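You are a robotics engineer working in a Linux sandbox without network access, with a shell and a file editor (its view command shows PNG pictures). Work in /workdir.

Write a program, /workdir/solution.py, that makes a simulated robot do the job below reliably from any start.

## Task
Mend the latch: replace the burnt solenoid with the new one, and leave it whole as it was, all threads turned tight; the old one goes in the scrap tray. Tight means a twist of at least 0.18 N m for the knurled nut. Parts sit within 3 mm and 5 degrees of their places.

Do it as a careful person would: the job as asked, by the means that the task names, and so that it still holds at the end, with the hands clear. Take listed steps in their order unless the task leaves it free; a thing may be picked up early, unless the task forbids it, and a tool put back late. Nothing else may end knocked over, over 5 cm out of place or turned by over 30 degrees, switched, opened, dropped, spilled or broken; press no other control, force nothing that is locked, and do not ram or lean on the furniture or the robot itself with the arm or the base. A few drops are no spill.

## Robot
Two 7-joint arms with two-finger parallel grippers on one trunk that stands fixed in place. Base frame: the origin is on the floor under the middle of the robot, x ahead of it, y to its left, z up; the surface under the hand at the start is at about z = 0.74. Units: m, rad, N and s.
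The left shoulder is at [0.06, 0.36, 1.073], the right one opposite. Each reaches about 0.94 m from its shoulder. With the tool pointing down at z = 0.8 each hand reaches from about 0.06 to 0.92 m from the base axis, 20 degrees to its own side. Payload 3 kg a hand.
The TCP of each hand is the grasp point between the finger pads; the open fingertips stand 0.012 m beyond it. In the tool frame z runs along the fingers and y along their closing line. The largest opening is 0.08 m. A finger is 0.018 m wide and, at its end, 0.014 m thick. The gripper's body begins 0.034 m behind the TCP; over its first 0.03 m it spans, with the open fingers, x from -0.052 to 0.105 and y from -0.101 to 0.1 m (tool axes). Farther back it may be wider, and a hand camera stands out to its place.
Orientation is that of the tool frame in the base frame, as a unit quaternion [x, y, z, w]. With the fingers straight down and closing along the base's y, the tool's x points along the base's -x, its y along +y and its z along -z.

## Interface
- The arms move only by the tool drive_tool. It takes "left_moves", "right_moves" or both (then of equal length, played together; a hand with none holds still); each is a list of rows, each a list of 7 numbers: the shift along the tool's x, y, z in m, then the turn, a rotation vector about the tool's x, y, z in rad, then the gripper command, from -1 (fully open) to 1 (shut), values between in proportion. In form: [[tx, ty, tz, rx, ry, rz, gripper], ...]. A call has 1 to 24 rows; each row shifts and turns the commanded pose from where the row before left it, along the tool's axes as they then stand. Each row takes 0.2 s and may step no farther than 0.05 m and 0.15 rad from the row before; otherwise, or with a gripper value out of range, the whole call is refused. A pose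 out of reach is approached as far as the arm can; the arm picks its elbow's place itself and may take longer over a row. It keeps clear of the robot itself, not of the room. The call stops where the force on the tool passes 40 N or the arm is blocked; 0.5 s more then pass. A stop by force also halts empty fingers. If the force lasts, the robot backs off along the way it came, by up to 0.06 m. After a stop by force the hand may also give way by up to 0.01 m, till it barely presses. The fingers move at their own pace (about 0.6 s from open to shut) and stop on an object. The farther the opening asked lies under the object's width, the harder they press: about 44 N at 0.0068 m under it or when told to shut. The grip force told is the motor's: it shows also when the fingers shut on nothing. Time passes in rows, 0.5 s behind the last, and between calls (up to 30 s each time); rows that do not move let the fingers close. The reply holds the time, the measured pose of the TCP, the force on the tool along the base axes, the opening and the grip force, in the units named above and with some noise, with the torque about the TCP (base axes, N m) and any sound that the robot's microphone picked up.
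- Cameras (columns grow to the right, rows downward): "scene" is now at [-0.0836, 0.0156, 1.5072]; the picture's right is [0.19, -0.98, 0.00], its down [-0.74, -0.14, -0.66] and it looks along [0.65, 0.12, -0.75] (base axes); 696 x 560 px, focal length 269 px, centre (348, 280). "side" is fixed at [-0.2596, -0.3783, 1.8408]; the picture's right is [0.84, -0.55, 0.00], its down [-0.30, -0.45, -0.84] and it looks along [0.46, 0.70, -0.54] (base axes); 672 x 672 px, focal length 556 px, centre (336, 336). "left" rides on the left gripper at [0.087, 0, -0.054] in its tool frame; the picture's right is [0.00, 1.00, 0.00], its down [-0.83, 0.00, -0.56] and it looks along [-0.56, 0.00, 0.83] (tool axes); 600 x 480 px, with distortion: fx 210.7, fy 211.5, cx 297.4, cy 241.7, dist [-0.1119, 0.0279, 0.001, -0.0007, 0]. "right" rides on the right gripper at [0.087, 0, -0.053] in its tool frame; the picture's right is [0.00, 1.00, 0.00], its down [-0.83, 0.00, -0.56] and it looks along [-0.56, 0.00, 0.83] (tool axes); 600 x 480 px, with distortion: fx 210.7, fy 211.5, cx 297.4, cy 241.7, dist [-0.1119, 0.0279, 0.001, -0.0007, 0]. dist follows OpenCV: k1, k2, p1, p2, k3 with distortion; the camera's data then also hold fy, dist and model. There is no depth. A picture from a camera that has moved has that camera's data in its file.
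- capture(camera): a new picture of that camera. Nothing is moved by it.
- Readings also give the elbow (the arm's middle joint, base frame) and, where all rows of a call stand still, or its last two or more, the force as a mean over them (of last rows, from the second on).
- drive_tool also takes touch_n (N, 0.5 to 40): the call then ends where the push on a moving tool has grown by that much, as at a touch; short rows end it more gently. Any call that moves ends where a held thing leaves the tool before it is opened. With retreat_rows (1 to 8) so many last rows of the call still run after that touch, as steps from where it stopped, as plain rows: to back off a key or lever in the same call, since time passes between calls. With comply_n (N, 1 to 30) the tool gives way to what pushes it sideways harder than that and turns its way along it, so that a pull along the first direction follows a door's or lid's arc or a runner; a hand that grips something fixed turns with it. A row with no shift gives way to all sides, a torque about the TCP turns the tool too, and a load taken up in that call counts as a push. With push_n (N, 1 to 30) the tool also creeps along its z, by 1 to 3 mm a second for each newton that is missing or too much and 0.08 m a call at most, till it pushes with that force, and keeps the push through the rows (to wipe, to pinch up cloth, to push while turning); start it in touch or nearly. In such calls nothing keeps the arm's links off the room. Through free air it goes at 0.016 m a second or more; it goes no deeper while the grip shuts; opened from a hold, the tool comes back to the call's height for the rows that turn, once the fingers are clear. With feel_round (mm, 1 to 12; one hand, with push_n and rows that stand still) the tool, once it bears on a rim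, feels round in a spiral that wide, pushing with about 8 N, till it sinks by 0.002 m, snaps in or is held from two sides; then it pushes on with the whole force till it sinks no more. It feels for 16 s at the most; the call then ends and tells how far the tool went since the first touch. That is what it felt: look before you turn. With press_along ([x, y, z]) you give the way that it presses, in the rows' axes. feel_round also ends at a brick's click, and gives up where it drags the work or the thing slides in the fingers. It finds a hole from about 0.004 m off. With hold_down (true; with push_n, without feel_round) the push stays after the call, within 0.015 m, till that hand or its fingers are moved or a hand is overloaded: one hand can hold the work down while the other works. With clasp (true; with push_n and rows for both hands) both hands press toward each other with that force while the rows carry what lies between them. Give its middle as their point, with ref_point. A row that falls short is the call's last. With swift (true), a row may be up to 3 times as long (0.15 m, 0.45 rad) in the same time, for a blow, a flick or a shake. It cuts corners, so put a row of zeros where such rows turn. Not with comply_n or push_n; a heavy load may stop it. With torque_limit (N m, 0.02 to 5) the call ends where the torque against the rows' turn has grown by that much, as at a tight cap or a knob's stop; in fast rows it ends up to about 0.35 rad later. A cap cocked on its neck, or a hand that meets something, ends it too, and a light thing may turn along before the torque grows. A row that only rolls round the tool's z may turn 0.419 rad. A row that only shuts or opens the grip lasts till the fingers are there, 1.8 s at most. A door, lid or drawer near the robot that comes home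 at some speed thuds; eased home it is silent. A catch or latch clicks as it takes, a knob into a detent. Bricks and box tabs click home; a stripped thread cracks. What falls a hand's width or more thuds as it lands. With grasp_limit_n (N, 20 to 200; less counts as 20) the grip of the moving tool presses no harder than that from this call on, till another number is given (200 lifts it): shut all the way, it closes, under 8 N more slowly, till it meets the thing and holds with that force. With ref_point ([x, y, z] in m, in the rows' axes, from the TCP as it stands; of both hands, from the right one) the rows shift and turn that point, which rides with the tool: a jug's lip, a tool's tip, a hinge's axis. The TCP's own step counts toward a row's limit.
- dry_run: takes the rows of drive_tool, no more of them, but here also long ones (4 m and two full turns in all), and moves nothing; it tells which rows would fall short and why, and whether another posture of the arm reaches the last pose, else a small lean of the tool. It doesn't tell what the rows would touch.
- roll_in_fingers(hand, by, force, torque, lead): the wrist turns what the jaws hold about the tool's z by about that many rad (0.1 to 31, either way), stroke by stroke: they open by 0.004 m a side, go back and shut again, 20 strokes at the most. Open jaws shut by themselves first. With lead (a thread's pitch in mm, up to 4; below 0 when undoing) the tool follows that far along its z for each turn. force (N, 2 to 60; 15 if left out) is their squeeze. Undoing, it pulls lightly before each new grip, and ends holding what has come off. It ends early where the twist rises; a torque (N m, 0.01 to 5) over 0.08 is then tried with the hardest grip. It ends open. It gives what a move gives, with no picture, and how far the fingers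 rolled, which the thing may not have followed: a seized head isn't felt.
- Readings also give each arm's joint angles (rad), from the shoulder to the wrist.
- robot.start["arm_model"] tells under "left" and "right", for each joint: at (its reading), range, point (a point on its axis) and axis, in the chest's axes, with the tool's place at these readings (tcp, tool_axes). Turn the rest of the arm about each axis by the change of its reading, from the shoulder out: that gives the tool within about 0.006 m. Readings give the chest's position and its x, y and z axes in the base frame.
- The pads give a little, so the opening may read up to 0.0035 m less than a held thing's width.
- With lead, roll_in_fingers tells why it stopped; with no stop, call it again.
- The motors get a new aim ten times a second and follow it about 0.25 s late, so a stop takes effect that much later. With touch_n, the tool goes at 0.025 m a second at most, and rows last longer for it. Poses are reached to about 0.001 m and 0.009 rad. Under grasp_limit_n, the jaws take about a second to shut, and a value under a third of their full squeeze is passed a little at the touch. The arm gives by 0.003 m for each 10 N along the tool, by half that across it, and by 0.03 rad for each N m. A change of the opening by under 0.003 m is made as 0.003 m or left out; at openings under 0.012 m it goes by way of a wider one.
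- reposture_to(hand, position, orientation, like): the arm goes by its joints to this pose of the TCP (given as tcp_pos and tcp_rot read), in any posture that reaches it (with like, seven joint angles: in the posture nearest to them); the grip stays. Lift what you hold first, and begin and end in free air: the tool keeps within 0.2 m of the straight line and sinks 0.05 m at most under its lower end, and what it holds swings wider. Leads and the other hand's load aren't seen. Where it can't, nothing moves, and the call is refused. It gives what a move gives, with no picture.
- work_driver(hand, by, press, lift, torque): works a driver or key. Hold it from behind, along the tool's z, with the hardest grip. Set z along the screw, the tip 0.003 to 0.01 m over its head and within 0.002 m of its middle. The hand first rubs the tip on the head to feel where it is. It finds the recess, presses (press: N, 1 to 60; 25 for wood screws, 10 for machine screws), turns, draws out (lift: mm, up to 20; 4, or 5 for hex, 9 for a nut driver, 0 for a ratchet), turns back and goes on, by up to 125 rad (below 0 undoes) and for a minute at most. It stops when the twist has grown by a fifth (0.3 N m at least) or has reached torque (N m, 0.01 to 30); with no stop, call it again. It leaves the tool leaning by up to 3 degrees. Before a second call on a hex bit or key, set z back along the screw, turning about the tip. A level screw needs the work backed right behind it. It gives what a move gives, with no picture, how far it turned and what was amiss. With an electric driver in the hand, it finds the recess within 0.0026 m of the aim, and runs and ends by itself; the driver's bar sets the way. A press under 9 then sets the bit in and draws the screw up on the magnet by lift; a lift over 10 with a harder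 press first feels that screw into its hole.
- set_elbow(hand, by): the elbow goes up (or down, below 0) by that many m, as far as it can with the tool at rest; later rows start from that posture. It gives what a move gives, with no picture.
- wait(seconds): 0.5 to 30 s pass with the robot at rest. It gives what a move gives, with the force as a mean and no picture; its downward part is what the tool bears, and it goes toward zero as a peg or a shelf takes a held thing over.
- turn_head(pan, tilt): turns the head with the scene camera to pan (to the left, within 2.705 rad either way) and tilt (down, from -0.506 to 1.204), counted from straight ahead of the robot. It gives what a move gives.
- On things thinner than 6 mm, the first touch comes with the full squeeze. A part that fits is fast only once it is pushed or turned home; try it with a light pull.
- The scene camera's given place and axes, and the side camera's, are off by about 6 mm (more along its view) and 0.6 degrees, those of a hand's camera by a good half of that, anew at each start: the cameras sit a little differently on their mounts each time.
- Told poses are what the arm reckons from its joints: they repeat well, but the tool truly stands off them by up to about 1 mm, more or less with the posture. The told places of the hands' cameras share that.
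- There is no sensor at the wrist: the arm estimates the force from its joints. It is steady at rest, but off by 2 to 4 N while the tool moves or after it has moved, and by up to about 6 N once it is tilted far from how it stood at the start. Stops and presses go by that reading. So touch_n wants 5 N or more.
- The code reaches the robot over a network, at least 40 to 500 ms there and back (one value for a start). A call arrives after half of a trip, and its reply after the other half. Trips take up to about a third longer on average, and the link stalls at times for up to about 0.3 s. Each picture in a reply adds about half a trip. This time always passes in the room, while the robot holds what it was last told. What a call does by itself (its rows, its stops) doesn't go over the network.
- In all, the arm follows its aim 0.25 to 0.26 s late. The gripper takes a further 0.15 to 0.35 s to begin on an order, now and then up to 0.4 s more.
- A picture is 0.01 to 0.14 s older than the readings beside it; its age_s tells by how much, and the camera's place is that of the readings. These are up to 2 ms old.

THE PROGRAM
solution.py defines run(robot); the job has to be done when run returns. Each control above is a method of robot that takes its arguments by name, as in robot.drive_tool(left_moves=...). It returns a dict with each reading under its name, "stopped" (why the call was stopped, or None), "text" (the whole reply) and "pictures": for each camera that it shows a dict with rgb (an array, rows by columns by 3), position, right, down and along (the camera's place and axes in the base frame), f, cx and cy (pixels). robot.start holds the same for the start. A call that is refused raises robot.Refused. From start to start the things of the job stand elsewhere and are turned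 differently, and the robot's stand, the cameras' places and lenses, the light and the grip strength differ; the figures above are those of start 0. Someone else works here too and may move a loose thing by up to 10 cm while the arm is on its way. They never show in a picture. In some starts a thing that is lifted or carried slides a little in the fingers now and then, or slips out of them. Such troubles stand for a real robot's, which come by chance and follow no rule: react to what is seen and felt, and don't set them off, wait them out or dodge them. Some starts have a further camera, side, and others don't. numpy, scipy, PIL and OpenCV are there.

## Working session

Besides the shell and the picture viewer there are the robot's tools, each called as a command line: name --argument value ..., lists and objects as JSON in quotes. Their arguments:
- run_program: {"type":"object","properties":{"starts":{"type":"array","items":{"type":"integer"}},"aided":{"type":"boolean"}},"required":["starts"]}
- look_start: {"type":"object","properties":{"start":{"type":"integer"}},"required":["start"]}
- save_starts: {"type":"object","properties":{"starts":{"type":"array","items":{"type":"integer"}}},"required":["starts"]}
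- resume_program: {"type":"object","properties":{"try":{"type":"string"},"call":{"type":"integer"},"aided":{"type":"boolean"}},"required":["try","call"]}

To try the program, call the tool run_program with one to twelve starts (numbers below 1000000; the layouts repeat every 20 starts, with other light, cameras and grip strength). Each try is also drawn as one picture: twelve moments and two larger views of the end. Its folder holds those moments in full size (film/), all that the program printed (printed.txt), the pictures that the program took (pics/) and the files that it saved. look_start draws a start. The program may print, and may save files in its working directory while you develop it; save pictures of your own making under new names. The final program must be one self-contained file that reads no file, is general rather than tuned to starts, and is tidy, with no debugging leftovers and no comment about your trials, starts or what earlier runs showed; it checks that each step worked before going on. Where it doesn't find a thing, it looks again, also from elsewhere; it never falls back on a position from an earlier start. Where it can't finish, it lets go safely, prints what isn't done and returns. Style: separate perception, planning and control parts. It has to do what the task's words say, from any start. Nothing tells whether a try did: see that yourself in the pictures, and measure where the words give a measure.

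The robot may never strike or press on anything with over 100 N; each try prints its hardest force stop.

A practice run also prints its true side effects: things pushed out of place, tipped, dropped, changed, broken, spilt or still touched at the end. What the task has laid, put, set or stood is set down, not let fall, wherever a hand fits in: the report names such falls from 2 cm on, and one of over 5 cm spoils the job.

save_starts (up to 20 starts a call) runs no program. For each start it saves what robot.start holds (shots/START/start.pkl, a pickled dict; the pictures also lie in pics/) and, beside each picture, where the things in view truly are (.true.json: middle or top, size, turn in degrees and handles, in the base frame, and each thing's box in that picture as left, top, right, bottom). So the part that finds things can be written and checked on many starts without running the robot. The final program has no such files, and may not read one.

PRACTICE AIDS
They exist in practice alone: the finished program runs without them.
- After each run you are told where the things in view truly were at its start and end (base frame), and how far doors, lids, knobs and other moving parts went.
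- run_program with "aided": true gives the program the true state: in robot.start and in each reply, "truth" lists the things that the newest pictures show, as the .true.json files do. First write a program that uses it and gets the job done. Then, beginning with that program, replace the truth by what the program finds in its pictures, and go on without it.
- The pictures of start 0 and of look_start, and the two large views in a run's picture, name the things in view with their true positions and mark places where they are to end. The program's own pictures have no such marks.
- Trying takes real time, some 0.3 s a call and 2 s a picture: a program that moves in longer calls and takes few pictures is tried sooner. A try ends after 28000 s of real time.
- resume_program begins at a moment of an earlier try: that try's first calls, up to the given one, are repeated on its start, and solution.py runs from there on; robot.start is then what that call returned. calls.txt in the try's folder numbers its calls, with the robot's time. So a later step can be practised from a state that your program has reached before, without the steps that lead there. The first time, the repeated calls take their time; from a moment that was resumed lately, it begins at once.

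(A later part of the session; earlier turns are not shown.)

```bash
cd /workdir && cat src/d_plan.py src/e_ctrl.py
```

```text
# ---------------------------------------------------------------------------
# Planning
# ---------------------------------------------------------------------------

SIDE = {"left": 1, "right": -1}
SHOULDER = {side: np.array([0.06, 0.36 * sign]) for side, sign in SIDE.items()}
REST = {side: shift(0.36, 0.40 * sign, 1.08) for side, sign in SIDE.items()}
NEAREST, FARTHEST = 0.25, 0.785   # of the wrist from the shoulder, seen from above
WRIST_MIDDLE = np.pi / 4          # by which the middle of the last joint's range points inward
WRIST_RANGE = np.radians(150)
MOST_LEAN = 1.0
MARGIN = 0.008                    # between what moves and what stands
LATCH_BLOCKS = (Solid("other", slab(0.200, 0.084, 0, 0.010), 1.0), Solid("other", slab(0.176, 0.060, 0, PLATE_Z), 1.0),
                Solid("other", slab(0.128, 0.044, 0, 0.023), 1.0), Solid("other", slab(0.012, 0.012, 0, STUD_Z), 1.0))


def from_shoulder(side, pose):
    return pose[..., :2, 3] - SHOULDER[side]


def bearing(side, pose):
    out = from_shoulder(side, pose)
    return np.arctan2(out[..., 1], out[..., 0])


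def wrist_angle(side, pose):
    """How far the last joint is from the middle of its range at a hand pose."""
    return wrapped(heading(pose) - bearing(side, pose) + SIDE[side] * WRIST_MIDDLE)


def with_wrist(side, pose, angle):
    """The hand pose at the same place that has this wrist angle."""
    return upright(pose, heading(pose) + angle - wrist_angle(side, pose))


def wrist_turn(side, start, goal, wrist):
    """The turn about the vertical between two hand poses that stays within the wrist's range."""
    return wrist_angle(side, goal) - wrist + bearing(side, goal) - bearing(side, start)


def comfortable(side, pose):
    """Whether an arm reaches a hand pose, or each of a stack, without its hand coming in line with its forearm."""
    out, tilt = from_shoulder(side, pose), pose[..., :2, 2]
    distance = np.linalg.norm(out + 0.2 * tilt, axis=-1)
    return ((distance > NEAREST) & (distance < FARTHEST) & (lean(pose) < MOST_LEAN)
            & (np.sum(tilt * out, axis=-1) > -0.27 * np.linalg.norm(out, axis=-1))
            & (abs(wrist_angle(side, pose)) < WRIST_RANGE - 1.4 * lean(pose)))


def nearer_side(pose):
    return min(SIDE, key=lambda side: np.linalg.norm(from_shoulder(side, pose)))


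def extent(part):
    """Half the length and half the width of a part; a solenoid's plunger counts at both ends."""
    return part.length / 2 + (PLUNGER if part in (NEW, OLD) else 0), part.width / 2


@cache
def block(part):
    length, width = extent(part)
    return Solid("other", slab(2 * length, 2 * width, 0, part.height), 1.0)


def block_points(part):
    spread = (np.linspace(-half, half, int(half / 0.007) + 2) for half in extent(part))
    return np.array(box(*spread, (0, part.height)))


def finger_points(gap):
    return np.array([(x, side * (gap / 2 + out * share), z) for z, out in ((-FINGERTIP, 0.014), (0.002, 0.019), (0.018, 0.03))
                     for x in (-0.009, 0.009) for side in (-1, 1) for share in (0, 0.5, 1)])


def hand_points(gap):
    """Points on the underside of the hand: fingers, palm and camera."""
    palm = [(x, y, PALM if abs(x) < 0.04 else 0.044)
            for x in np.linspace(-0.052, 0.052, 7) for y in np.linspace(-0.101, 0.101, 13)]
    camera = [(x, y, z) for x, z in ((-0.07, 0.035), (-0.093, 0.045), (-0.105, 0.062)) for y in np.linspace(-0.04, 0.04, 5)]
    return np.vstack([finger_points(gap), palm, camera])


def room(points, bodies):
    """The least distance of points (in the last but one axis) from placed solids."""
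    return np.min([-depth_in(body, points).max(axis=-1) for body in bodies], axis=0)


def clear_heights(poses, points, bodies, floor):
    """How high each of a stack of poses must be for its points to stay over the floor height and off the bodies."""
    points = apply(poses, points)
    lifts = [TABLE + floor - points[..., 2].min(axis=1)]
    for solid, place in bodies:
        normals = solid.planes[:, :3] @ place[:3, :3].T
        heights = (points - place[:3, 3]) @ normals.T + solid.planes[:, 3]
        lifts.append(((MARGIN - heights) / np.maximum(normals[:, 2], 1e-6)).min(axis=2).max(axis=1))
    return poses[:, 2, 3] + np.maximum(np.max(lifts, axis=0), 0)


def between(start, goal, turn, stride):
    """Evenly spaced hand poses from start to goal, both included, turning about the vertical by turn."""
    first, last = (Rotation.from_matrix((shift(rz=-heading(pose)) @ pose)[:3, :3]).as_rotvec() for pose in (start, goal))
    way = goal[:3, 3] - start[:3, 3]
    count = int(np.ceil(max(np.linalg.norm(way) / stride, (abs(turn) + np.linalg.norm(last - first)) / 0.14, 1) - 1e-6))
    return np.array([shift(*(start[:3, 3] + share * way), rz=heading(start) + share * turn)
                     @ shift(0, 0, 0, *(first + share * (last - first))) for share in np.linspace(0, 1, count + 1)])


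def route(start, goal, turn, stride, points, bodies, floor):
    """Hand poses that lead from start to goal and pass low over what lies between."""
    poses = between(start, goal, turn, stride)
    straight = poses[:, 2, 3].copy()
    heights = clear_heights(poses, points, bodies, floor)
    poses[:, 2, 3] = np.maximum(straight, ndimage.maximum_filter1d(np.where(heights > straight + 1e-6, heights, 0), 3))
    raised = poses[:, 2, 3] > straight + 1e-6
    return list(poses[0 if raised[0] else 1:]) + [goal] * int(raised[-1])


def viewpoints(side, spot, height, wrist, points, bodies):
    """Four hand poses over a spot, or as near as the arm reaches, a quarter turn apart; the handiest first."""
    out = spot[:2] - SHOULDER[side]
    out *= np.clip(np.linalg.norm(out), NEAREST + 0.05, FARTHEST - 0.01) / np.linalg.norm(out)
    ring = np.array([shift(*(SHOULDER[side] + out), spot[2] + height, rz=angle) for angle in np.arange(12) * np.pi / 6])
    centre = at_height(ring[0], clear_heights(ring, points, bodies, 0.04).max() + 0.005)
    return [with_wrist(side, centre, np.copysign(np.pi / 4, wrist) * k) for k in (3, 1, -1, -3)]


@dataclass
class Grasp:
    part: Part
    side: str
    offset: np.ndarray        # the part's pose in the hand's frame
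    width: float              # of the part between the pads
    gap: float                # of the jaws on the way to it
    rest: np.ndarray          # how the part is to stand when it is put down over the origin
    direct: bool = False      # whether the part can go to its goal in this grasp

    def hand_at(self, pose, above=0.0):
        """The hand pose that holds the part this far above a pose."""
        return shift(z=above) @ pose @ np.linalg.inv(self.offset)


def roominess(space):
    return np.where(space > 0.0005, np.minimum(space / 0.003, 1), -np.inf)


@dataclass
class Surroundings:
    """What a grasp has to fit in with."""
    bodies: list
    leaflet: tuple
    failed: list              # hand poses at which a grasp has gone wrong

    def merit(self, hands, gap):
        points = apply(hands, hand_points(gap))
        space = np.min([room(points, self.bodies), (room(points, [self.leaflet]) + 0.012) / 8,
                        1.5 * (points[..., 2].min(axis=-1) - TABLE)], axis=0)
        differences = [np.linalg.norm((hands - hand) * (1, 1, 1, 15), axis=(-2, -1)) for hand in self.failed]
        return roominess(space) - 0.6 * sum(difference < 0.3 for difference in differences)


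def proper_grasp(part, pose, side, goals, surroundings):
    """The roomiest grasp from straight above for an upright part, or None; if it can be, one that serves for a goal."""
    best, chosen = -np.inf, None
    for turn in np.arange(0, 2 * np.pi, np.pi if part.long else np.pi / 6):
        for gap, higher in ((part.jaw_gap, 0), (part.width + 0.009, 0), (part.width + 0.009, 0.004)):
            for arm in SIDE:
                grasp = Grasp(part, arm, shift(z=-part.grasp_z - higher, rz=turn), part.width, gap, np.eye(4))
                hand = grasp.hand_at(pose)
                ends = [grasp.hand_at(goal) if part.long else goal for goal in goals if arm == side]
                wrists = [wrist_angle(arm, end) for end in ends if comfortable(arm, end)]
                grasp.direct = bool(wrists)
                merit = (surroundings.merit(hand, gap) + 0.9 * grasp.direct + 0.2 * (arm == side) - 0.2 * (gap != part.jaw_gap)
                         - 20 * higher - 0.05 * abs(np.subtract(wrists or 0, wrist_angle(arm, hand))).min())
                if comfortable(arm, hand) and merit > best:
                    best, chosen = merit, grasp
    return chosen


def grips(part):
    """Places for the pads on a part: a frame with y along the closing line, the width there, the jaws' gap,
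    and how near the fingertips that place may come to lie."""
    if part is NUT:
        places = [(shift(z=z, rz=k * np.pi / 6), part.width, 0.040, 0.008) for z in (0.007, 0.010, 0.0135) for k in range(6)]
        places += [(shift(z=0.008, rx=np.pi / 2), part.height, 0.030, 0.008)]
    elif part is COVER:
        stations = np.linspace(-0.048, 0.048, 5)
        places = [(shift(x, 0, 0.016), part.width, 0.068, 0.012) for x in stations]
        places += [(shift(x, wall, 0.016, rx=np.pi / 2), part.height, 0.048, 0.004) for x in stations for wall in (-0.022, 0.022)]
    else:
        places = [(shift(z=0.012, rx=turn), part.width, 0.036, 0.012) for turn in (0, np.pi / 2)]
        places += [(shift(z=0.012, rz=np.pi / 2), part.length + PLUNGER, 0.076, 0.008)]
    return [(frame @ shift(rz=turn), *sizes) for frame, *sizes in places for turn in (0, np.pi)]


def tips_needed(part, rest):
    """How many quarter turns it takes to get a part upright from the way it rests."""
    axis = np.argmax(abs(rest[2, :3]))
    if part in (NEW, OLD) and axis == 0:
        return 3      # it might be put on its plunger
    if part is OLD or rest[2, 2] > 0.7:
        return 0
    return 2 if axis == 2 or (part is COVER and axis == 1) else 1


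def pivot(part, rest):
    """The level axis about which a part that rests like this is tipped next."""
    x, y, z = rest[:3, :3].T
    if part is COVER:
        return z if abs(y[2]) > 0.7 else y
    return np.cross(z, (0, 0, 1)) if part is NUT else x


def righting_grasp(part, pose, side, surroundings):
    """A grasp for a part that lies any way up, in which it can be put down as nearly upright as may be; or None."""
    angles, asides, depths = np.array(box(np.radians(np.arange(0, 360, 5)), (-0.004, 0, 0.004), (0, 0.004, 0.008, 0.012))).T
    holds = np.array([shift(ry=angle) @ shift(x=x, z=z) for angle, x, z in zip(angles, asides, depths)])
    quarters, slants = np.array(box(np.arange(4) * np.pi / 2, np.radians((0, -5, 5, -10, 10)), (0,))).T[:2]
    turns = np.array([shift(ry=angle) for angle in quarters + slants])
    lowest = np.array([apply(turn @ holds, hand_points(0))[..., 2].min(axis=1) for turn in turns])
    leans = lean(turns[:, None] @ holds)
    best, chosen = -np.inf, None
    for frame, width, gap, deepest in grips(part):
        rests = turns @ np.linalg.inv(frame)
        heights = np.array([-part.lowest(rest) for rest in rests])
        costs = np.array([3 * tips_needed(part, rest) for rest in rests]) + 3 * abs(slants)
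        endings = np.where(leans < MOST_LEAN, roominess(heights[:, None] + lowest) - costs[:, None] - 0.3 * leans, -np.inf)
        offsets, hands = np.linalg.inv(frame @ holds), pose @ frame @ holds
        fitting = (depths <= deepest) & (apply(offsets, block(part).corners)[..., 2].max(axis=1) < PALM - 0.002)
        for arm in SIDE:
            ks = np.flatnonzero(fitting & comfortable(arm, hands) & np.isfinite(endings.max(axis=0)))
            merits = (surroundings.merit(hands[ks], gap) + endings.max(axis=0)[ks] + 0.2 * (arm == side) - 0.3 * lean(hands[ks])
                      - 20 * (depths[ks] + abs(asides[ks])) - 10 * abs(frame[0, 3]) - 0.3 * (width != part.width))
            if merits.max(initial=-np.inf) > best:
                best, k = merits.max(), ks[np.argmax(merits)]
                ending = np.argmax(endings[:, k])
                chosen = Grasp(part, arm, offsets[k], width, gap, shift(z=heights[ending]) @ rests[ending])
    return chosen


def standoff(hand, part, pose):
    """The pose from which the open fingers come down along their own planes to a hand pose."""
    up = np.array([0, 0, 1.0]) - hand[2, 1] * hand[:3, 1]
    depth = apply(pose, block(part).corners)[:, 2].max() - apply(hand, finger_points(0))[:, 2].min()
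    return shift(*up * (depth + 0.015) / up[2]) @ hand


def parking_place(grasp, now, latch, others, bench):
    """A free place on the table for a held part, near the hand, from which the right arm can take it again."""
    part, tips = grasp.part, tips_needed(grasp.part, grasp.rest)
    fixed, loose = placed(LATCH_BLOCKS, latch), others + placed(LATCH_BLOCKS[-1:], latch)
    spots = np.array(box(latch[0, 3] + np.arange(-0.15, 0.24, 0.015), latch[1, 3] + np.arange(-0.39, 0.3, 0.015), (TABLE,)))
    moves = np.array([shift(*spot) for spot in spots[bench.inset(spots) > 0.03]])
    swing = np.array([point for point in box(*[np.linspace(-0.1, 0.1, 9)] * 2, (0,)) if np.hypot(*point[:2]) < 0.12])
    best, chosen = -np.inf, None
    for turn in np.arange(0, 2 * np.pi, np.pi / 8):
        stand = shift(rz=heading(latch) + turn) @ grasp.rest
        places = moves[comfortable(grasp.side, grasp.hand_at(moves @ stand))] @ stand
        hands, again = grasp.hand_at(places), places @ shift(z=part.grasp_z)
        if tips:
            outward = from_shoulder("right", places)
            handy = 1 - 2 * abs(np.cross(np.c_[outward, 0 * outward[:, 0]], pivot(part, stand))[:, 2]) / np.linalg.norm(outward, axis=1)
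            handy = handy + (np.linalg.norm(outward, axis=1) < FARTHEST - 0.08)
            ground = places[:, None, :3, 3] + swing
        else:
            handy = 1.0 * comfortable("right", again) if part is not OLD else 0.0
            ground = np.concatenate([apply(places, block_points(part)), apply(again, finger_points(part.jaw_gap)[:12])], axis=1)
        ground[..., 2] = TABLE + 0.002
        whole = apply(hands, hand_points(grasp.gap))
        space = np.min([bench.inset(apply(places, block(part).corners)).min(axis=1) / 0.08, room(ground, fixed) / 0.012,
                        room(ground, loose) / (0.012 if tips else 0.035), room(whole, [bench.leaflet]) / 0.04,
                        room(ground, [bench.leaflet]) / 0.03], axis=0)
        turning = abs(wrist_angle(grasp.side, hands) - wrist_angle(grasp.side, now))
        merits = (roominess(room(whole, fixed + others)) + np.minimum(space, 1) + handy - 0.08 * turning
                  - 1.5 * np.linalg.norm(hands[:, :2, 3] - now[:2, 3], axis=1))
        merits[room(apply(places, block_points(part)), fixed + others) < 0.005] = -np.inf
        if merits.max(initial=-np.inf) > best:
            best, chosen = merits.max(), places[np.argmax(merits)]
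    if chosen is None:
        raise Trouble(f"there is no room to put the {part.name} down")
    return chosen


def tray_places(tray):
    """Poses of a solenoid in the tray: in its middle, and aslant to leave room for plunger and fingers."""
    return [tray @ shift(z=0.004, rz=np.radians(angle)) for angle in (55, 125, 235, 305)]


def handiest(grasp, places, now, surroundings):
    """Of some places for a held part, the one that the arm reaches best from where it is."""
    hands = grasp.hand_at(np.array(places))
    turning = abs(wrist_angle(grasp.side, hands) - wrist_angle(grasp.side, now))
    merits = np.maximum(surroundings.merit(hands, grasp.gap), -1) + 10 * comfortable(grasp.side, hands) - 0.1 * turning
    return places[np.argmax(merits)]


# ---------------------------------------------------------------------------
# Control
# ---------------------------------------------------------------------------

TOOL_SIGNS = np.array([-1.0, 1.0, -1.0])      # the tool's axes against the hand's upright ones
ROW_TIME = 0.2
ROWS_A_CALL = 24
TOUCH = 8.0
FULL_GRIP = 50


class Arm:
    """One arm with its gripper and camera. All poses are those of the upright hand frame."""

    def __init__(self, robot, side):
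        self.robot = robot
        self.side = side
        self.reply = robot.start
        self.aim = self.pose
        self.gap = self.opening
        self.camera_to_hand = np.linalg.inv(camera_pose(robot.start["pictures"][side])) @ self.pose
        self.mount = np.eye(4)

    @property
    def pose(self):
        pose = shift(*self.reply[f"{self.side}_tcp_pos"])
        pose[:3, :3] = Rotation.from_quat(self.reply[f"{self.side}_tcp_rot"]).as_matrix() * TOOL_SIGNS
        return pose

    @property
    def opening(self):
        return self.reply[f"{self.side}_opening"]

    @property
    def joints(self):
        return self.reply[f"{self.side}_joint angles"]

    @property
    def wrist(self):
        """The wrist angle of the aim, counted on past half a turn as the last joint tells."""
        joint = SIDE[self.side] * (self.joints[6] + WRIST_MIDDLE)
        return joint + wrapped(wrist_angle(self.side, self.aim) - joint)

    def holds(self, width):
        return self.gap == 0 and -0.004 < self.opening - width < 0.002

    def look(self):
        picture = self.robot.capture(camera=self.side)["pictures"][self.side]
        return View(picture, self.mount, self.camera_to_hand, self.opening)

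    def drive(self, steps, **options):
        """Plays steps (shift and turn in the hand's frame); returns why they were stopped, or None."""
        command = float(np.clip(1 - 2 * self.gap / 0.08, -1, 1))
        rows = [[*(np.tile(TOOL_SIGNS, 2) * step).tolist(), command] for step in steps]
        calls = -(-len(rows) // ROWS_A_CALL)
        for chunk in np.array_split(np.array(rows), calls):
            self.reply = self.robot.drive_tool(**{f"{self.side}_moves": chunk.tolist()}, **options)
            if self.reply["stopped"]:
                self.aim = self.pose
                break
        return self.reply["stopped"]

    def move(self, *targets, speed=0.2, rest=0, **options):
        """Goes through the targets in straight lines; returns why it was stopped, or None."""
        steps, pose, wrist = [], self.aim, self.wrist
        for target in targets:
            steps += line_steps(pose, target, wrist_turn(self.side, pose, target, wrist), speed * ROW_TIME)
            pose, wrist = target, wrist_angle(self.side, target)
        self.aim = pose
        return self.drive(steps + [np.zeros(6)] * rest, **options)

    def reach(self, *targets, speed=0.2, rest=0):
        """A move through free air, which has to arrive."""
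        stopped = self.move(*targets, speed=speed, rest=rest)
        distance, angle = self.miss(targets[-1])
        if stopped or distance > 0.008 or angle > 0.08:
            self.aim = self.pose
            raise Trouble(f"the {self.side} hand did not arrive ({stopped or 'it fell short'})")

    def settle(self, target):
        """Brings the measured pose as close to a nearby target as the arm allows."""
        for _ in range(2):
            distance, angle = self.miss(target)
            if distance < 0.0003 and angle < 0.004:
                break
            self.aim = self.pose
            self.reach(target, speed=0.05, rest=1)
        self.aim = target

    def miss(self, target):
        error = np.linalg.inv(self.pose) @ target
        return np.linalg.norm(error[:3, 3]), Rotation.from_matrix(error[:3, :3]).magnitude()

    def rise(self, by, speed=0.1):
        self.reach(shift(z=by) @ self.aim, speed=speed)

    def approach(self, target, force=TOUCH):
        """Goes slowly and straight to a target; returns whether it met something on the way."""
        way = target[:3, 3] - self.aim[:3, 3]
        touched = self.move(target, speed=0.015, touch_n=force) is not None
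        if touched:
            self.aim = shift(*way * (way @ (self.pose - target)[:3, 3]) / max(way @ way, 1e-12)) @ target
        return touched

    def lower(self, z, force=TOUCH):
        return self.approach(at_height(self.aim, z), force)

    def pause(self):
        self.drive([np.zeros(6)])

    def open(self, gap):
        if gap != self.gap:
            self.gap = gap
            self.pause()

    def close(self, force=FULL_GRIP):
        self.gap = 0
        self.drive([np.zeros(6)], grasp_limit_n=force)

    def raise_elbow(self):
        """Many turns of the wrist swing the elbow out; this brings it back up."""
        if abs(self.joints[2]) > 0.9:
            self.reply = self.robot.set_elbow(hand=self.side, by=0.2)

    def feel_in(self):
        """Feels round for the seat of what the hand presses on its rim."""
        self.drive([np.zeros(6)] * 4, push_n=9, feel_round=3)
        self.aim = self.pose

    def twist(self, angle, step, **options):
        """Rolls the upright hand about its own axis; returns the angle turned and whether it was stopped."""
        count = int(np.ceil(abs(angle) / step))
        start, before = self.aim, self.wrist
        stopped = self.drive([np.array([0, 0, 0, 0, 0, angle / count])] * count, **options) is not None
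        self.aim = upright(start, heading(self.pose)) if stopped else start @ shift(rz=angle)
        return abs(self.wrist - before), stopped

    def comes_free(self):
        """Pulls lightly at what the hand holds: it either follows, or the hand goes back."""
        start = at_height(self.aim, self.pose[2, 3])
        for pull, least in ((0.003, 0.0012), (0.006, 0.0036)):
            self.move(shift(z=pull) @ start, rest=1)
            if self.pose[2, 3] - start[2, 3] < least:
                self.move(start)
                return False
        return True


def line_steps(start, goal, turn, stride):
    """Equal steps from one hand pose to another, turning about the vertical by turn."""
    if np.allclose(start[:3, 3], goal[:3, 3], atol=1e-9) and max(lean(start), lean(goal)) < 1e-6:
        count = max(1, int(np.ceil(abs(turn) / 0.4)))
        return [np.array([0, 0, 0, 0, 0, turn / count])] * count
    poses = between(start, goal, turn, stride)
    moves = np.linalg.inv(poses[:-1]) @ poses[1:]
    return list(np.c_[moves[:, :3, 3], Rotation.from_matrix(moves[:, :3, :3]).as_rotvec()])
```

```bash
cd /workdir && cat src/f_job.py src/z_dev.py
```

```text
# ---------------------------------------------------------------------------
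# The job
# ---------------------------------------------------------------------------

PITCH = 0.001
THREAD = 0.006            # how far the nut rises before it is free
NUT_TORQUE = 0.3
STROKE = np.radians(270)
MOUNT_SLACK = (0.003, 0.003, 0.008, 0.007, 0.007, 0.007)
GRIP = {NUT: 40, COVER: 35, NEW: 40, OLD: 40}


@dataclass
class Hold:
    arm: Arm
    part: Part
    offset: np.ndarray        # the part's pose in the hand's frame
    seen: np.ndarray = None   # what the camera made of that pose when the part was taken


class Job:
    def __init__(self, robot):
        self.robot = robot
        self.arms = {side: Arm(robot, side) for side in SIDE}
        self.right = self.arms["right"]
        self.latch = None
        self.bench = None
        self.where = {}           # the last known pose of each part
        self.seated = set()       # the parts that sit in the latch
        self.calibrated = set()   # the arms whose camera's mount is known
        self.hold = None

    # The steps, in their order

    def steps(self):
        return [("find the latch and the parts", self.survey),
                ("take the nut off", self.remove_nut),
                ("take the cover off", self.remove_cover),
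                ("put the burnt solenoid in the scrap tray", self.scrap_old),
                ("fit the new solenoid", lambda: self.install(NEW)),
                ("put the cover back", lambda: self.install(COVER)),
                ("turn the nut tight", self.refit_nut),
                ("take the hands away", self.withdraw)]

    def survey(self):
        """Finds the latch, calibrates the right camera on it and maps the table."""
        arm = self.right
        self.rest(self.arms["left"])
        high, latch = self.find_latch()
        closed = latch_scene({COVER, NUT})
        views = [high]
        for z, turn in ((0.16, -np.pi / 2), (0.10, np.pi / 2), (0.09, 0)):
            hand = latch @ shift(z=z, rz=turn)
            arm.reach(upright(hand, heading(arm.aim)), hand, rest=2)
            views.append(arm.look())
        found = fit(views, closed, latch, (0.01, 0.01, 0, 0, 0, 0.05), (), MOUNT_SLACK, (24, 14, 8, 4, 2, 2))
        if found.support < 0.6:
            raise Trouble("the latch does not look as expected")

        arm.open(NUT.jaw_gap)
        top = found.pose @ SEAT[NUT] @ shift(z=FINGERTIP)
        arm.reach(shift(z=0.02) @ top, speed=0.1)
        if not arm.lower(top[2, 3] - 0.006) or arm.pose[2, 3] > top[2, 3] + 0.004:
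            raise Trouble("the cover's top is not where it seemed")
        latch = shift(z=arm.pose[2, 3] - top[2, 3]) @ found.pose
        arm.rise(NUT.grasp_z - FINGERTIP)
        found = fit(views, closed, latch, (0.002, 0.002, 0, 0, 0, 0.01), (), MOUNT_SLACK, (4, 2, 2))
        self.latch, arm.mount = found.pose, found.mount
        self.calibrated.add(arm)
        self.seated = {NUT, COVER, OLD}
        self.where = {part: self.seat(part) for part in self.seated}

        trays = [pose for score, pose in blobs(high, TRAY)[:1] if score > 0.6]
        self.bench = Bench(high, self.latch, self.scene() + [(TRAY.solids[0], pose) for pose in trays])
        for part in (TRAY, NEW):
            self.where.update((part, pose) for pose in self.candidates(high, part)[:1])

    def remove_nut(self):
        arm = self.right
        pose = self.locate(NUT, arm)
        if NUT in self.seated:
            self.unscrew()
        elif self.out_of_the_way(NUT, pose):
            return
        else:
            self.pick(NUT, "right", [])
        self.park()

    def remove_cover(self):
        if COVER in self.seated or not self.out_of_the_way(COVER, self.locate(COVER, self.right)):
            self.pick(COVER, "right", [self.seat(COVER)])
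            self.park()
        if OLD in self.seated:
            self.find_pocket()

    def scrap_old(self):
        if TRAY not in self.where:
            self.locate(TRAY, self.right)
        side = min(SIDE, key=lambda side: np.linalg.norm(self.where[TRAY][:2, 3] - SHOULDER[side]))
        self.fetch(OLD, side, tray_places(self.where[TRAY]))
        arm = self.hold.arm
        for _ in range(4):
            tray = self.where[TRAY]
            place = self.handiest(tray_places(tray))
            self.travel(arm, self.hand_at(place, TRAY.height + 0.01), rest=1)
            seen = sight(arm.look(), TRAY, tray, self.scene(TRAY), self.bench)
            self.where[TRAY] = self.locate(TRAY, arm) if seen is None else seen
            if apart(self.where[TRAY], tray) < 0.012:
                break
        else:
            raise Trouble("the tray does not stay in its place")
        self.set_down(self.handiest(tray_places(self.where[TRAY])), TRAY.height + 0.005)
        self.check_tray(arm)

    def install(self, part):
        self.fetch(part, "right", [self.seat(part)])
        if part in self.seated:
            return
        self.insert(self.seat(part), 0.002)
        self.release()
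        self.locate(part, self.right)
        if part not in self.seated:
            raise Trouble(f"the {part.name} does not sit in its place")

    def refit_nut(self):
        arm = self.right
        wound = with_wrist("right", self.seat(NUT), STROKE / 2 + 0.15)
        self.fetch(NUT, "right", [wound])
        if NUT in self.seated:
            self.grip_nut(shift(z=THREAD + NUT.grasp_z) @ wound)
        else:
            self.hold.offset = self.hold.offset @ shift(rz=-heading(self.hold.offset))
            self.hold.seen = self.hold.seen @ shift(rz=-heading(self.hold.seen))
            self.insert(shift(z=THREAD) @ wound, 0.0013)
        self.screw_on()

    def withdraw(self):
        for arm in self.arms.values():
            self.rest(arm)

    # Looking

    def seat(self, part):
        return self.latch @ SEAT[part]

    def scene(self, *without):
        """What the cameras should see, but for the given parts."""
        poses = dict(self.where)
        if self.hold:
            poses[self.hold.part] = self.hold.arm.pose @ self.hold.offset
        loose = [body for part, pose in poses.items() if part not in (*without, TRAY)
                 for body in placed(part.solids, pose)]
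        return placed((*LATCH_BASE, LATCH_RIM), self.latch) + loose

    def calibrate(self, arm):
        """Finds how an arm's camera sits on its mount, from two opposite views of the latch."""
        views = []
        for z, turn in ((0.16, np.pi / 2), (0.11, -np.pi / 2)):
            self.go(arm, self.latch @ shift(z=z, rz=turn), rest=2)
            views.append(arm.look())
        found = fit(views, latch_scene(self.seated - {OLD}), self.latch, (0,) * 6, (), MOUNT_SLACK, (16, 8, 4, 2, 2))
        if found.support < 0.5:
            raise Trouble(f"the {arm.side} camera does not show the latch as expected")
        arm.mount = found.mount
        self.calibrated.add(arm)

    def find_latch(self):
        """Looks down on the latch from high up; returns that view and the latch's rough pose."""
        arm = self.right
        for rough in self.latch_hints():
            arm.reach(at_height(arm.aim, max(arm.aim[2, 3], REST["right"][2, 3])),
                      shift(rough[0, 3] + 0.037, rough[1, 3] - 0.12, 1.10), rest=1)
            view = arm.look()
            for score, pose in blobs(view, COVER, TABLE + PLATE_Z):
                if score > 0.8 and apart(pose, rough) < 0.04:
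                    latch = at_height(upright(pose, heading(pose) % np.pi), TABLE)
                    return view, fit([view], latch_scene({COVER, NUT}), latch, (0.01, 0.01, 0, 0, 0, 0.1), spans=(4, 2)).pose
        raise Trouble("the latch is nowhere to be seen")

    def latch_hints(self):
        """Places where the head's camera sees something like the cover."""
        for view in self.head_views():
            yield from (pose for score, pose in blobs(view, COVER, TABLE + PLATE_Z)[:2]
                        if score > 0.8 and comfortable("right", upright(pose, 0)))

    def head_views(self):
        yield View(self.robot.capture(camera="scene")["pictures"]["scene"])
        self.withdraw()
        for pan in (0.0, 0.4, -0.4):
            self.robot.turn_head(pan=pan, tilt=0.95)
            yield View(self.robot.capture(camera="scene")["pictures"]["scene"])

    def candidates(self, view, part):
        return [pose for score, pose in blobs(view, part) if score > 0.45 and self.bench.allows(view, pose)]

    def searches(self, part, arm):
        """Rough poses for a part: the last known one, then what shows from high up and from the head."""
        if part in self.where:
            yield self.where[part]
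        for sideways in (0.0, 0.17 * SIDE[arm.side]):
            self.travel(arm, shift(self.latch[0, 3] + 0.03, self.latch[1, 3] + sideways, 1.05), rest=1)
            yield from self.candidates(arm.look(), part)[:2]
        if not self.hold:
            for view in self.head_views():
                yield from self.candidates(view, part)[:1]

    def locate(self, part, arm):
        """Finds a part and looks at it from right above; returns its pose."""
        if part in self.seated:
            return self.seat(part)
        for guess in self.searches(part, arm):
            pose = self.look_closely(part, arm, guess)
            if pose is not None:
                self.where[part] = pose
                return pose
        raise Trouble(f"the {part.name} is nowhere to be seen")

    def look_closely(self, part, arm, guess):
        shun = None
        for _ in range(5):
            hand = viewpoint(arm.side, part, guess, arm.aim, self.moving_points(arm), self.bodies(), shun)
            if not comfortable(arm.side, hand) and not self.hold:
                arm = self.arms["left" if arm.side == "right" else "right"]
                hand = viewpoint(arm.side, part, guess, arm.aim, self.moving_points(arm), self.bodies(), shun)
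            if not comfortable(arm.side, hand):
                return None
            self.travel(arm, hand, rest=1)
            view = arm.look()
            if part in SEAT and apart(guess, self.seat(part)) < 0.08 and sits(view, part, self.seat(part), self.scene(part)):
                self.seated.add(part)
                return self.seat(part)
            pose = sight(view, part, at_height(guess, TABLE), self.scene(part), self.bench)
            if pose is None and shun is not None:
                return None
            if pose is not None and apart(pose, guess) > 0.025:
                guess = pose
                continue
            if pose is not None and part is NEW:
                pose = plunger_ahead(view, pose)
            if pose is not None:
                return pose
            shun = heading(hand)
        return None

    def find_pocket(self):
        """Looks into the open latch for the burnt solenoid, which tells which way round the latch is."""
        arm = self.right
        for turn in (0, -np.pi / 2):
            self.travel(arm, self.latch @ shift(z=0.1, rz=turn), rest=1)
            view = arm.look()
            ends = [self.latch, self.latch @ shift(rz=np.pi)]
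            shares = [colour_share(view, OLD, end @ SEAT[OLD]) for end in ends]
            if max(shares) > min(shares) + 0.3:
                if shares[1] > shares[0]:
                    self.latch = ends[1]
                    self.where[COVER] = self.where[COVER] @ shift(rz=np.pi)
                self.where[OLD] = self.seat(OLD)
                return
        raise Trouble("the burnt solenoid does not show in the latch")

    def check_tray(self, arm):
        place = self.where[OLD]
        self.travel(arm, upright(place, heading(arm.aim)) @ shift(x=0.04, z=0.09), rest=1)
        view = arm.look()
        tray = sight(view, TRAY, self.where[TRAY], self.scene(), self.bench)
        if tray is None or not filled(view, tray):
            raise Trouble("the burnt solenoid does not show in the tray")
        self.where[TRAY] = tray

    def check_hold(self, view):
        """Follows a small slide of the held part between the pads; a larger one needs a new grasp."""
        hold = self.hold
        seen = in_fingers(view, hold.part, hold.seen, self.scene(hold.part))
        if seen is None:
            raise Trouble(f"the {hold.part.name} does not show in the fingers as it was taken")
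        offset = seen @ np.linalg.inv(hold.seen) @ hold.offset
        lean = Rotation.from_matrix((np.linalg.inv(upright(offset)) @ offset)[:3, :3]).magnitude()
        slide = np.linalg.norm(offset[:3, 3] - hold.offset[:3, 3])
        if lean > 0.05 or slide > 0.0012:
            hold.offset, hold.seen = offset, seen
        if lean > 0.05 or slide > 0.005:
            raise Trouble(f"the {hold.part.name} has slid in the fingers")

    # Moving

    def bodies(self, *without, leaflet=True):
        """What the hands must keep clear of."""
        held = self.hold and self.hold.part
        parts = [(block(part), pose) for part, pose in self.where.items() if part not in (*without, held)]
        return placed(LATCH_BLOCKS, self.latch) + parts + self.bench.heaps + [self.bench.leaflet] * leaflet

    def moving_points(self, arm):
        points = hand_points(arm.opening)
        if self.hold and self.hold.arm is arm:
            points = np.vstack([points, apply(self.hold.offset, footprint(self.hold.part))])
        return points

    def rest(self, arm):
        rest = REST[arm.side]
        if apart(arm.aim, rest) < 0.01:
            return
        if self.bench:
            self.go(arm, rest)
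        else:
            arm.reach(at_height(upright(arm.aim), rest[2, 3]), rest)

    def travel(self, arm, goal, rest=0):
        for other in self.arms.values():
            if other is not arm:
                self.rest(other)
        if arm not in self.calibrated:
            self.calibrate(arm)
        self.go(arm, goal, rest)

    def go(self, arm, goal, rest=0):
        speed = 0.12 if self.hold and self.hold.arm is arm else 0.24
        turn = wrist_turn(arm.side, arm.aim, goal, arm.wrist)
        way = route(arm.aim, goal, turn, self.moving_points(arm), self.bodies(), 0.8 * speed * ROW_TIME)
        arm.reach(*way, speed=speed, rest=rest)
        if self.hold and not self.hold.arm.holds(self.hold.part):
            raise Trouble(f"the {self.hold.part.name} has slipped out")

    # Taking and putting

    def out_of_the_way(self, part, pose):
        return (part not in self.seated
                and room(apply(shift(z=0.002) @ pose, footprint(part)), self.bodies(part)) > 0.015)

    def hand_at(self, pose, above=0.0):
        """The hand pose that puts the held part's lowest point this far above a pose."""
        offset = self.hold.offset
        level = at_height(upright(offset), apply(offset, footprint(self.hold.part))[:, 2].min())
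        return shift(z=above) @ pose @ np.linalg.inv(level)

    def handiest(self, places):
        arm = self.hold.arm

        def cost(place):
            hand = self.hand_at(place)
            space = room(apply(hand, hand_points(OLD.jaw_gap)), self.bodies(TRAY))
            return (100 * (not comfortable(arm.side, hand)) - 500 * min(space, 0.004)
                    - 100 * min(room(apply(hand, hand_points(OLD.jaw_gap)), [self.bench.leaflet]), 0.02)
                    + abs(wrist_turn(arm.side, arm.aim, hand, arm.wrist)))

        return min(places, key=cost)

    def fetch(self, part, side, goals):
        """Takes a part so that this arm can bring it to a goal, by way of the table if need be."""
        for _ in range(3):
            if part is not OLD and self.locate(part, self.arms[side]) is not None and part in self.seated:
                return
            if self.pick(part, side, goals, located=part is not OLD).direct:
                return
            self.park()
        raise Trouble(f"the {part.name} cannot be taken the right way round")

    def pick(self, part, side, goals, located=False):
        """Grips a part from above and lifts it clear of where it lay."""
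        for _ in range(4):
            pose = self.where[part] if located else self.locate(part, self.arms[side])
            located = False
            others = self.bodies(part, leaflet=False)
            grasp = choose_grasp(part, pose, side, goals, others, self.bench.leaflet)
            arm, to_hand = self.arms[grasp.side], np.linalg.inv(grasp.offset)
            arm.open(grasp.gap)
            above = shift(z=part.height - part.grasp_z + FINGERTIP + 0.02)
            self.travel(arm, above @ pose @ to_hand, rest=1)
            if part in self.seated:
                break
            view = arm.look()
            seen = sight(view, part, pose, self.scene(part), self.bench)
            if seen is not None:
                self.where[part] = seen
                backward = part is NEW and plunger_signs(view, seen)[0] > 0.12
                if apart(seen, pose) < 0.004 and abs(wrapped(heading(seen) - heading(pose))) < 0.1 and not backward:
                    pose = seen
                    break
        else:
            raise Trouble(f"the {part.name} does not stay in its place")

        hand = pose @ to_hand
        arm.settle(above @ hand)
        if arm.lower(hand[2, 3]) and arm.pose[2, 3] > hand[2, 3] + 0.004:
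            raise Trouble(f"the hand met something on its way to the {part.name}")
        arm.close(GRIP[part])
        if not arm.holds(part):
            raise Trouble(f"the fingers did not close on the {part.name}")
        self.hold = Hold(arm, part, np.linalg.inv(arm.pose) @ pose)
        if part not in self.seated and part is not OLD and grasp.direct:
            view = arm.look()
            offset = in_fingers(view, part, grasp.offset, self.scene(part), resting=True)
            if offset is None:
                raise Trouble(f"the {part.name} does not show in the fingers")
            self.hold.offset = offset
            self.hold.seen = in_fingers(view, part, offset, self.scene(part))
        self.lift_out()
        return grasp

    def lift_out(self):
        arm, part = self.hold.arm, self.hold.part
        depth = {COVER: STUD_Z - PLATE_Z + 0.004, NUT: 0.006}.get(part, 0.016) if part in self.seated else 0.008
        self.seated.discard(part)
        arm.rise(depth, speed=0.025)

    def park(self):
        hold = self.hold
        place = parking_place(hold.part, hold.arm.side, hold.offset, hold.arm.aim, self.seat(hold.part),
                              self.bodies(leaflet=False), self.bench)
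        self.set_down(place, 0.02)

    def set_down(self, place, above):
        arm, part = self.hold.arm, self.hold.part
        hand = self.hand_at(place)
        self.travel(arm, shift(z=above) @ hand)
        touched = arm.lower(hand[2, 3] - 0.012)
        if not arm.holds(part):
            raise Trouble(f"the {part.name} has slipped out")
        if not touched or arm.pose[2, 3] > hand[2, 3] + 0.012:
            raise Trouble(f"the {part.name} did not come to rest where it should")
        self.release(place)

    def release(self, place=None):
        arm, part = self.hold.arm, self.hold.part
        self.where[part] = upright(arm.pose @ self.hold.offset) if place is None else place
        self.hold = None
        arm.open(part.width + 0.014)
        arm.rise(part.height - part.grasp_z + FINGERTIP + 0.015)

    def insert(self, seat, tolerance):
        """Lowers the held part to its seat, feeling for the way in where it does not go at once."""
        arm, part = self.hold.arm, self.hold.part
        rim = (0.023 if part is NEW else STUD_Z) + self.latch[2, 3] - seat[2, 3]
        for _ in range(3):
            self.travel(arm, self.hand_at(seat, rim + 0.008), rest=2)
            self.check_hold(arm.look())
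            hand = self.hand_at(seat)
            arm.settle(shift(z=rim + 0.008) @ hand)
            touched = arm.lower(hand[2, 3] - 0.005)
            if arm.holds(part) and arm.pose[2, 3] > hand[2, 3] + tolerance:
                touched = arm.lower(hand[2, 3] - 0.005, 12)
            if arm.holds(part) and arm.pose[2, 3] > hand[2, 3] + tolerance:
                arm.feel_in()
            if not arm.holds(part):
                raise Trouble(f"the {part.name} has slipped out")
            if touched and arm.pose[2, 3] < hand[2, 3] + tolerance:
                return
            arm.reach(at_height(upright(arm.pose), hand[2, 3] + rim + 0.008), speed=0.025)
        raise Trouble(f"the {part.name} does not go into its place")

    # The nut

    def grip_nut(self, hand):
        arm = self.right
        arm.open(NUT.jaw_gap)
        if apart(arm.aim, hand) > 0.003 or arm.aim[2, 3] > hand[2, 3] + 0.008:
            self.travel(arm, at_height(hand, self.seat(NUT)[2, 3] + 0.045))
            arm.settle(arm.aim)
            if arm.lower(hand[2, 3]):
                raise Trouble("the hand met something on its way to the nut")
        else:
            arm.reach(upright(hand, heading(arm.aim)), hand)
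        arm.close(GRIP[NUT])
        if not arm.holds(NUT):
            self.seated.discard(NUT)
            raise Trouble("the fingers did not close on the nut")

    def unscrew(self):
        arm = self.right
        start = with_wrist("right", self.seat(NUT) @ shift(z=NUT.grasp_z), -STROKE / 2)
        for stroke in range(14):
            self.grip_nut(shift(z=min(stroke * STROKE / (2 * np.pi) * PITCH, THREAD)) @ start)
            arm.twist(STROKE, 0.4)
            if arm.comes_free():
                self.hold = Hold(arm, NUT, shift(z=-NUT.grasp_z))
                return self.lift_out()
        raise Trouble("the nut does not come off")

    def screw_on(self):
        """Starts the nut on its thread under a light push, runs it down and turns it tight."""
        arm = self.right
        turned, stopped = arm.twist(-STROKE - 0.3, 0.2, push_n=6, torque_limit=0.25)
        if arm.comes_free():
            self.hold = self.hold or Hold(arm, NUT, shift(z=-NUT.grasp_z))
            self.lift_out()
            raise Trouble("the nut did not catch its thread")
        self.hold = None
        self.seated.add(NUT)
        self.where[NUT] = self.seat(NUT)
        start = with_wrist("right", self.seat(NUT) @ shift(z=NUT.grasp_z), STROKE / 2)
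        for _ in range(14):
            left = THREAD + turned / (2 * np.pi) * PITCH
            self.grip_nut(shift(z=max(left - 0.0004, 0)) @ start)
            angle, stopped = arm.twist(-STROKE, 0.4 if left > 0.0012 else 0.2, torque_limit=0.2)
            turned += angle
            if stopped and left < 0.002 or left < -0.001:
                break
        self.grip_nut(with_wrist("right", start, 0.5))
        for _ in range(4):
            rolled, tight = arm.tighten(6, NUT_TORQUE, PITCH)
            if tight and rolled < 0.6:
                return
        raise Trouble("the nut does not come tight")

    # Mishaps

    def attempt(self, step, tries=6):
        """Does a step, starting it over from a safe state when something goes wrong."""
        for left in reversed(range(tries)):
            try:
                return step()
            except Trouble as trouble:
                print(f"{trouble}; {'trying again' if left else 'giving up'}")
                self.let_go()
                if not left:
                    raise

    def let_go(self):
        """Puts down what is held, or notes where it was lost, and raises the hands."""
        for _ in range(2):
            if self.hold and self.hold.arm.holds(self.hold.part):
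                try:
                    self.park()
                except Trouble:
                    continue
        if self.hold:
            arm, part = self.hold.arm, self.hold.part
            if arm.holds(part):
                arm.lower(TABLE)
            self.where[part] = at_height(upright(arm.pose @ self.hold.offset), TABLE)
            self.hold = None
        for arm in self.arms.values():
            if arm.pose[2, 3] < TABLE + 0.09:
                arm.open(max(arm.gap, arm.opening + 0.012 * (arm.opening > 0.01)))
                arm.move(at_height(upright(arm.pose), TABLE + 0.1), speed=0.06)


def run(robot):
    job = Job(robot)
    steps = job.steps()
    for done, (_, step) in enumerate(steps):
        try:
            job.attempt(step)
        except (Trouble, robot.Refused) as trouble:
            if not isinstance(trouble, Trouble):
                job.let_go()
            print(f"Stopped: {trouble}. Not done: {'; '.join(name for name, _ in steps[done:])}.")
            return
    print("The latch is mended, and the burnt solenoid lies in the scrap tray.")


# ---- development tail: logging only
import pickle as _pk, time as _time, traceback as _tb
_LOG = []
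def _ps(P): return None if P is None else str(np.round(P[:3,3]*1000,1).tolist())+str(np.round(np.degrees(Rotation.from_matrix(P[:3,:3]).as_euler('xyz')),1).tolist())
class _Proxy:
    def __init__(s, robot):
        s.r=robot; s.start=robot.start; s.Refused=robot.Refused; s.t=0; s.n=0; s.pics=0; s.f=open('log.txt','w'); s.truth=None
    def say(s,*a): s.f.write(' '.join(str(x) for x in a)+'\n'); s.f.flush()
    def __getattr__(s, name):
        def call(**k):
            r=getattr(s.r,name)(**k); s.n+=1
            e={kk:v for kk,v in r.items() if kk!='pictures'}
            e['pictures']={c:{**{kk:v for kk,v in p.items() if kk!='rgb'},'png':cv2.imencode('.png',np.ascontiguousarray(p['rgb']))[1]} for c,p in (r.get('pictures') or {}).items()}
            _LOG.append((name,k,e))
            side='left' if 'left_moves' in k or k.get('hand')=='left' else 'right'
            if 't' in r:
                s.t=r['t']; rows=k.get(side+'_moves')
                snd=[f'{kk}:{v}' for kk,v in r.items() if 'sound' in kk or 'hear' in kk]
                Rm=Rotation.from_quat(r[side+'_tcp_rot']).as_matrix()*TOOL_SIGNS
                s.say(f'#{s.n} t{s.t} {name[:5]} {side[0]}',len(rows) if rows else '',{kk:v for kk,v in k.items() if 'moves' not in kk} or '',r[side+'_tcp_pos'],np.round(np.degrees(Rotation.from_matrix(Rm).as_euler('xyz')),1).tolist(),'F',r[side+'_ft_force'],'Tz',r[side+'_ft_torque'][2],'o',r[side+'_opening'],r[side+'_finger_force'],r.get('fingers rolled',''),*snd,(r['stopped'] or '')[:150])
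            else: s.say(f'#{s.n} capture',k['camera'])
            if r.get('truth'):
                tr={x['name'][:7]:(x['centre'],x['yaw'],x['tilt']) for x in r['truth'] if 'centre' in x and x['name'] not in('orange t-shirt',)}
                new={n:v for n,v in tr.items() if (s.truth or {}).get(n)!=v}
                s.truth={**(s.truth or {}),**tr}
                if new: s.say('      TRUTH',new)
            return r
        return call
def _instrument(say):
    g=globals()
    def wrap(name,fmt):
        f=g[name]
        def w(*a,**k):
            r=f(*a,**k); say('    ',name,fmt(a,k,r)); return r
        g[name]=w
    wrap('fit',lambda a,k,r:f'{a[1][0][0].colour} {_ps(a[2])} -> {_ps(r.pose)} sup {r.support:.2f}'+(f' mount {_ps(r.mount)}' if len(a[0])>1 else ''))
    wrap('in_fingers',lambda a,k,r:f'{k} {_ps(r)}')
    wrap('plunger_signs',lambda a,k,r:np.round(r,3))
    wrap('colour_share',lambda a,k,r:f'{a[1].name} {r:.2f}')
    wrap('sits',lambda a,k,r:r)
    wrap('filled',lambda a,k,r:r)
    wrap('choose_grasp',lambda a,k,r:f'{r.side} {_ps(r.offset)} {r.gap} {r.direct}')
    wrap('parking_place',lambda a,k,r:_ps(r))
    for n in ('survey','remove_nut','remove_cover','scrap_old','install','refit_nut','withdraw','locate','pick','insert','set_down','let_go','screw_on','unscrew','find_pocket','calibrate'):
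        def mk(n,f):
            def w(self,*a,**k):
                say('>>',n,*[x.name for x in a if isinstance(x,Part)])
                try: return f(self,*a,**k)
                except Trouble as e: say('!!',n,e); raise
            return w
        setattr(Job,n,mk(n,getattr(Job,n)))
_run=run
def run(robot):
    p=_Proxy(robot); _instrument(p.say)
    try: _run(p)
    except Exception: print(_tb.format_exc()[-1500:])
    finally: _pk.dump((robot.start,_LOG),open('log.pkl','wb'))
```

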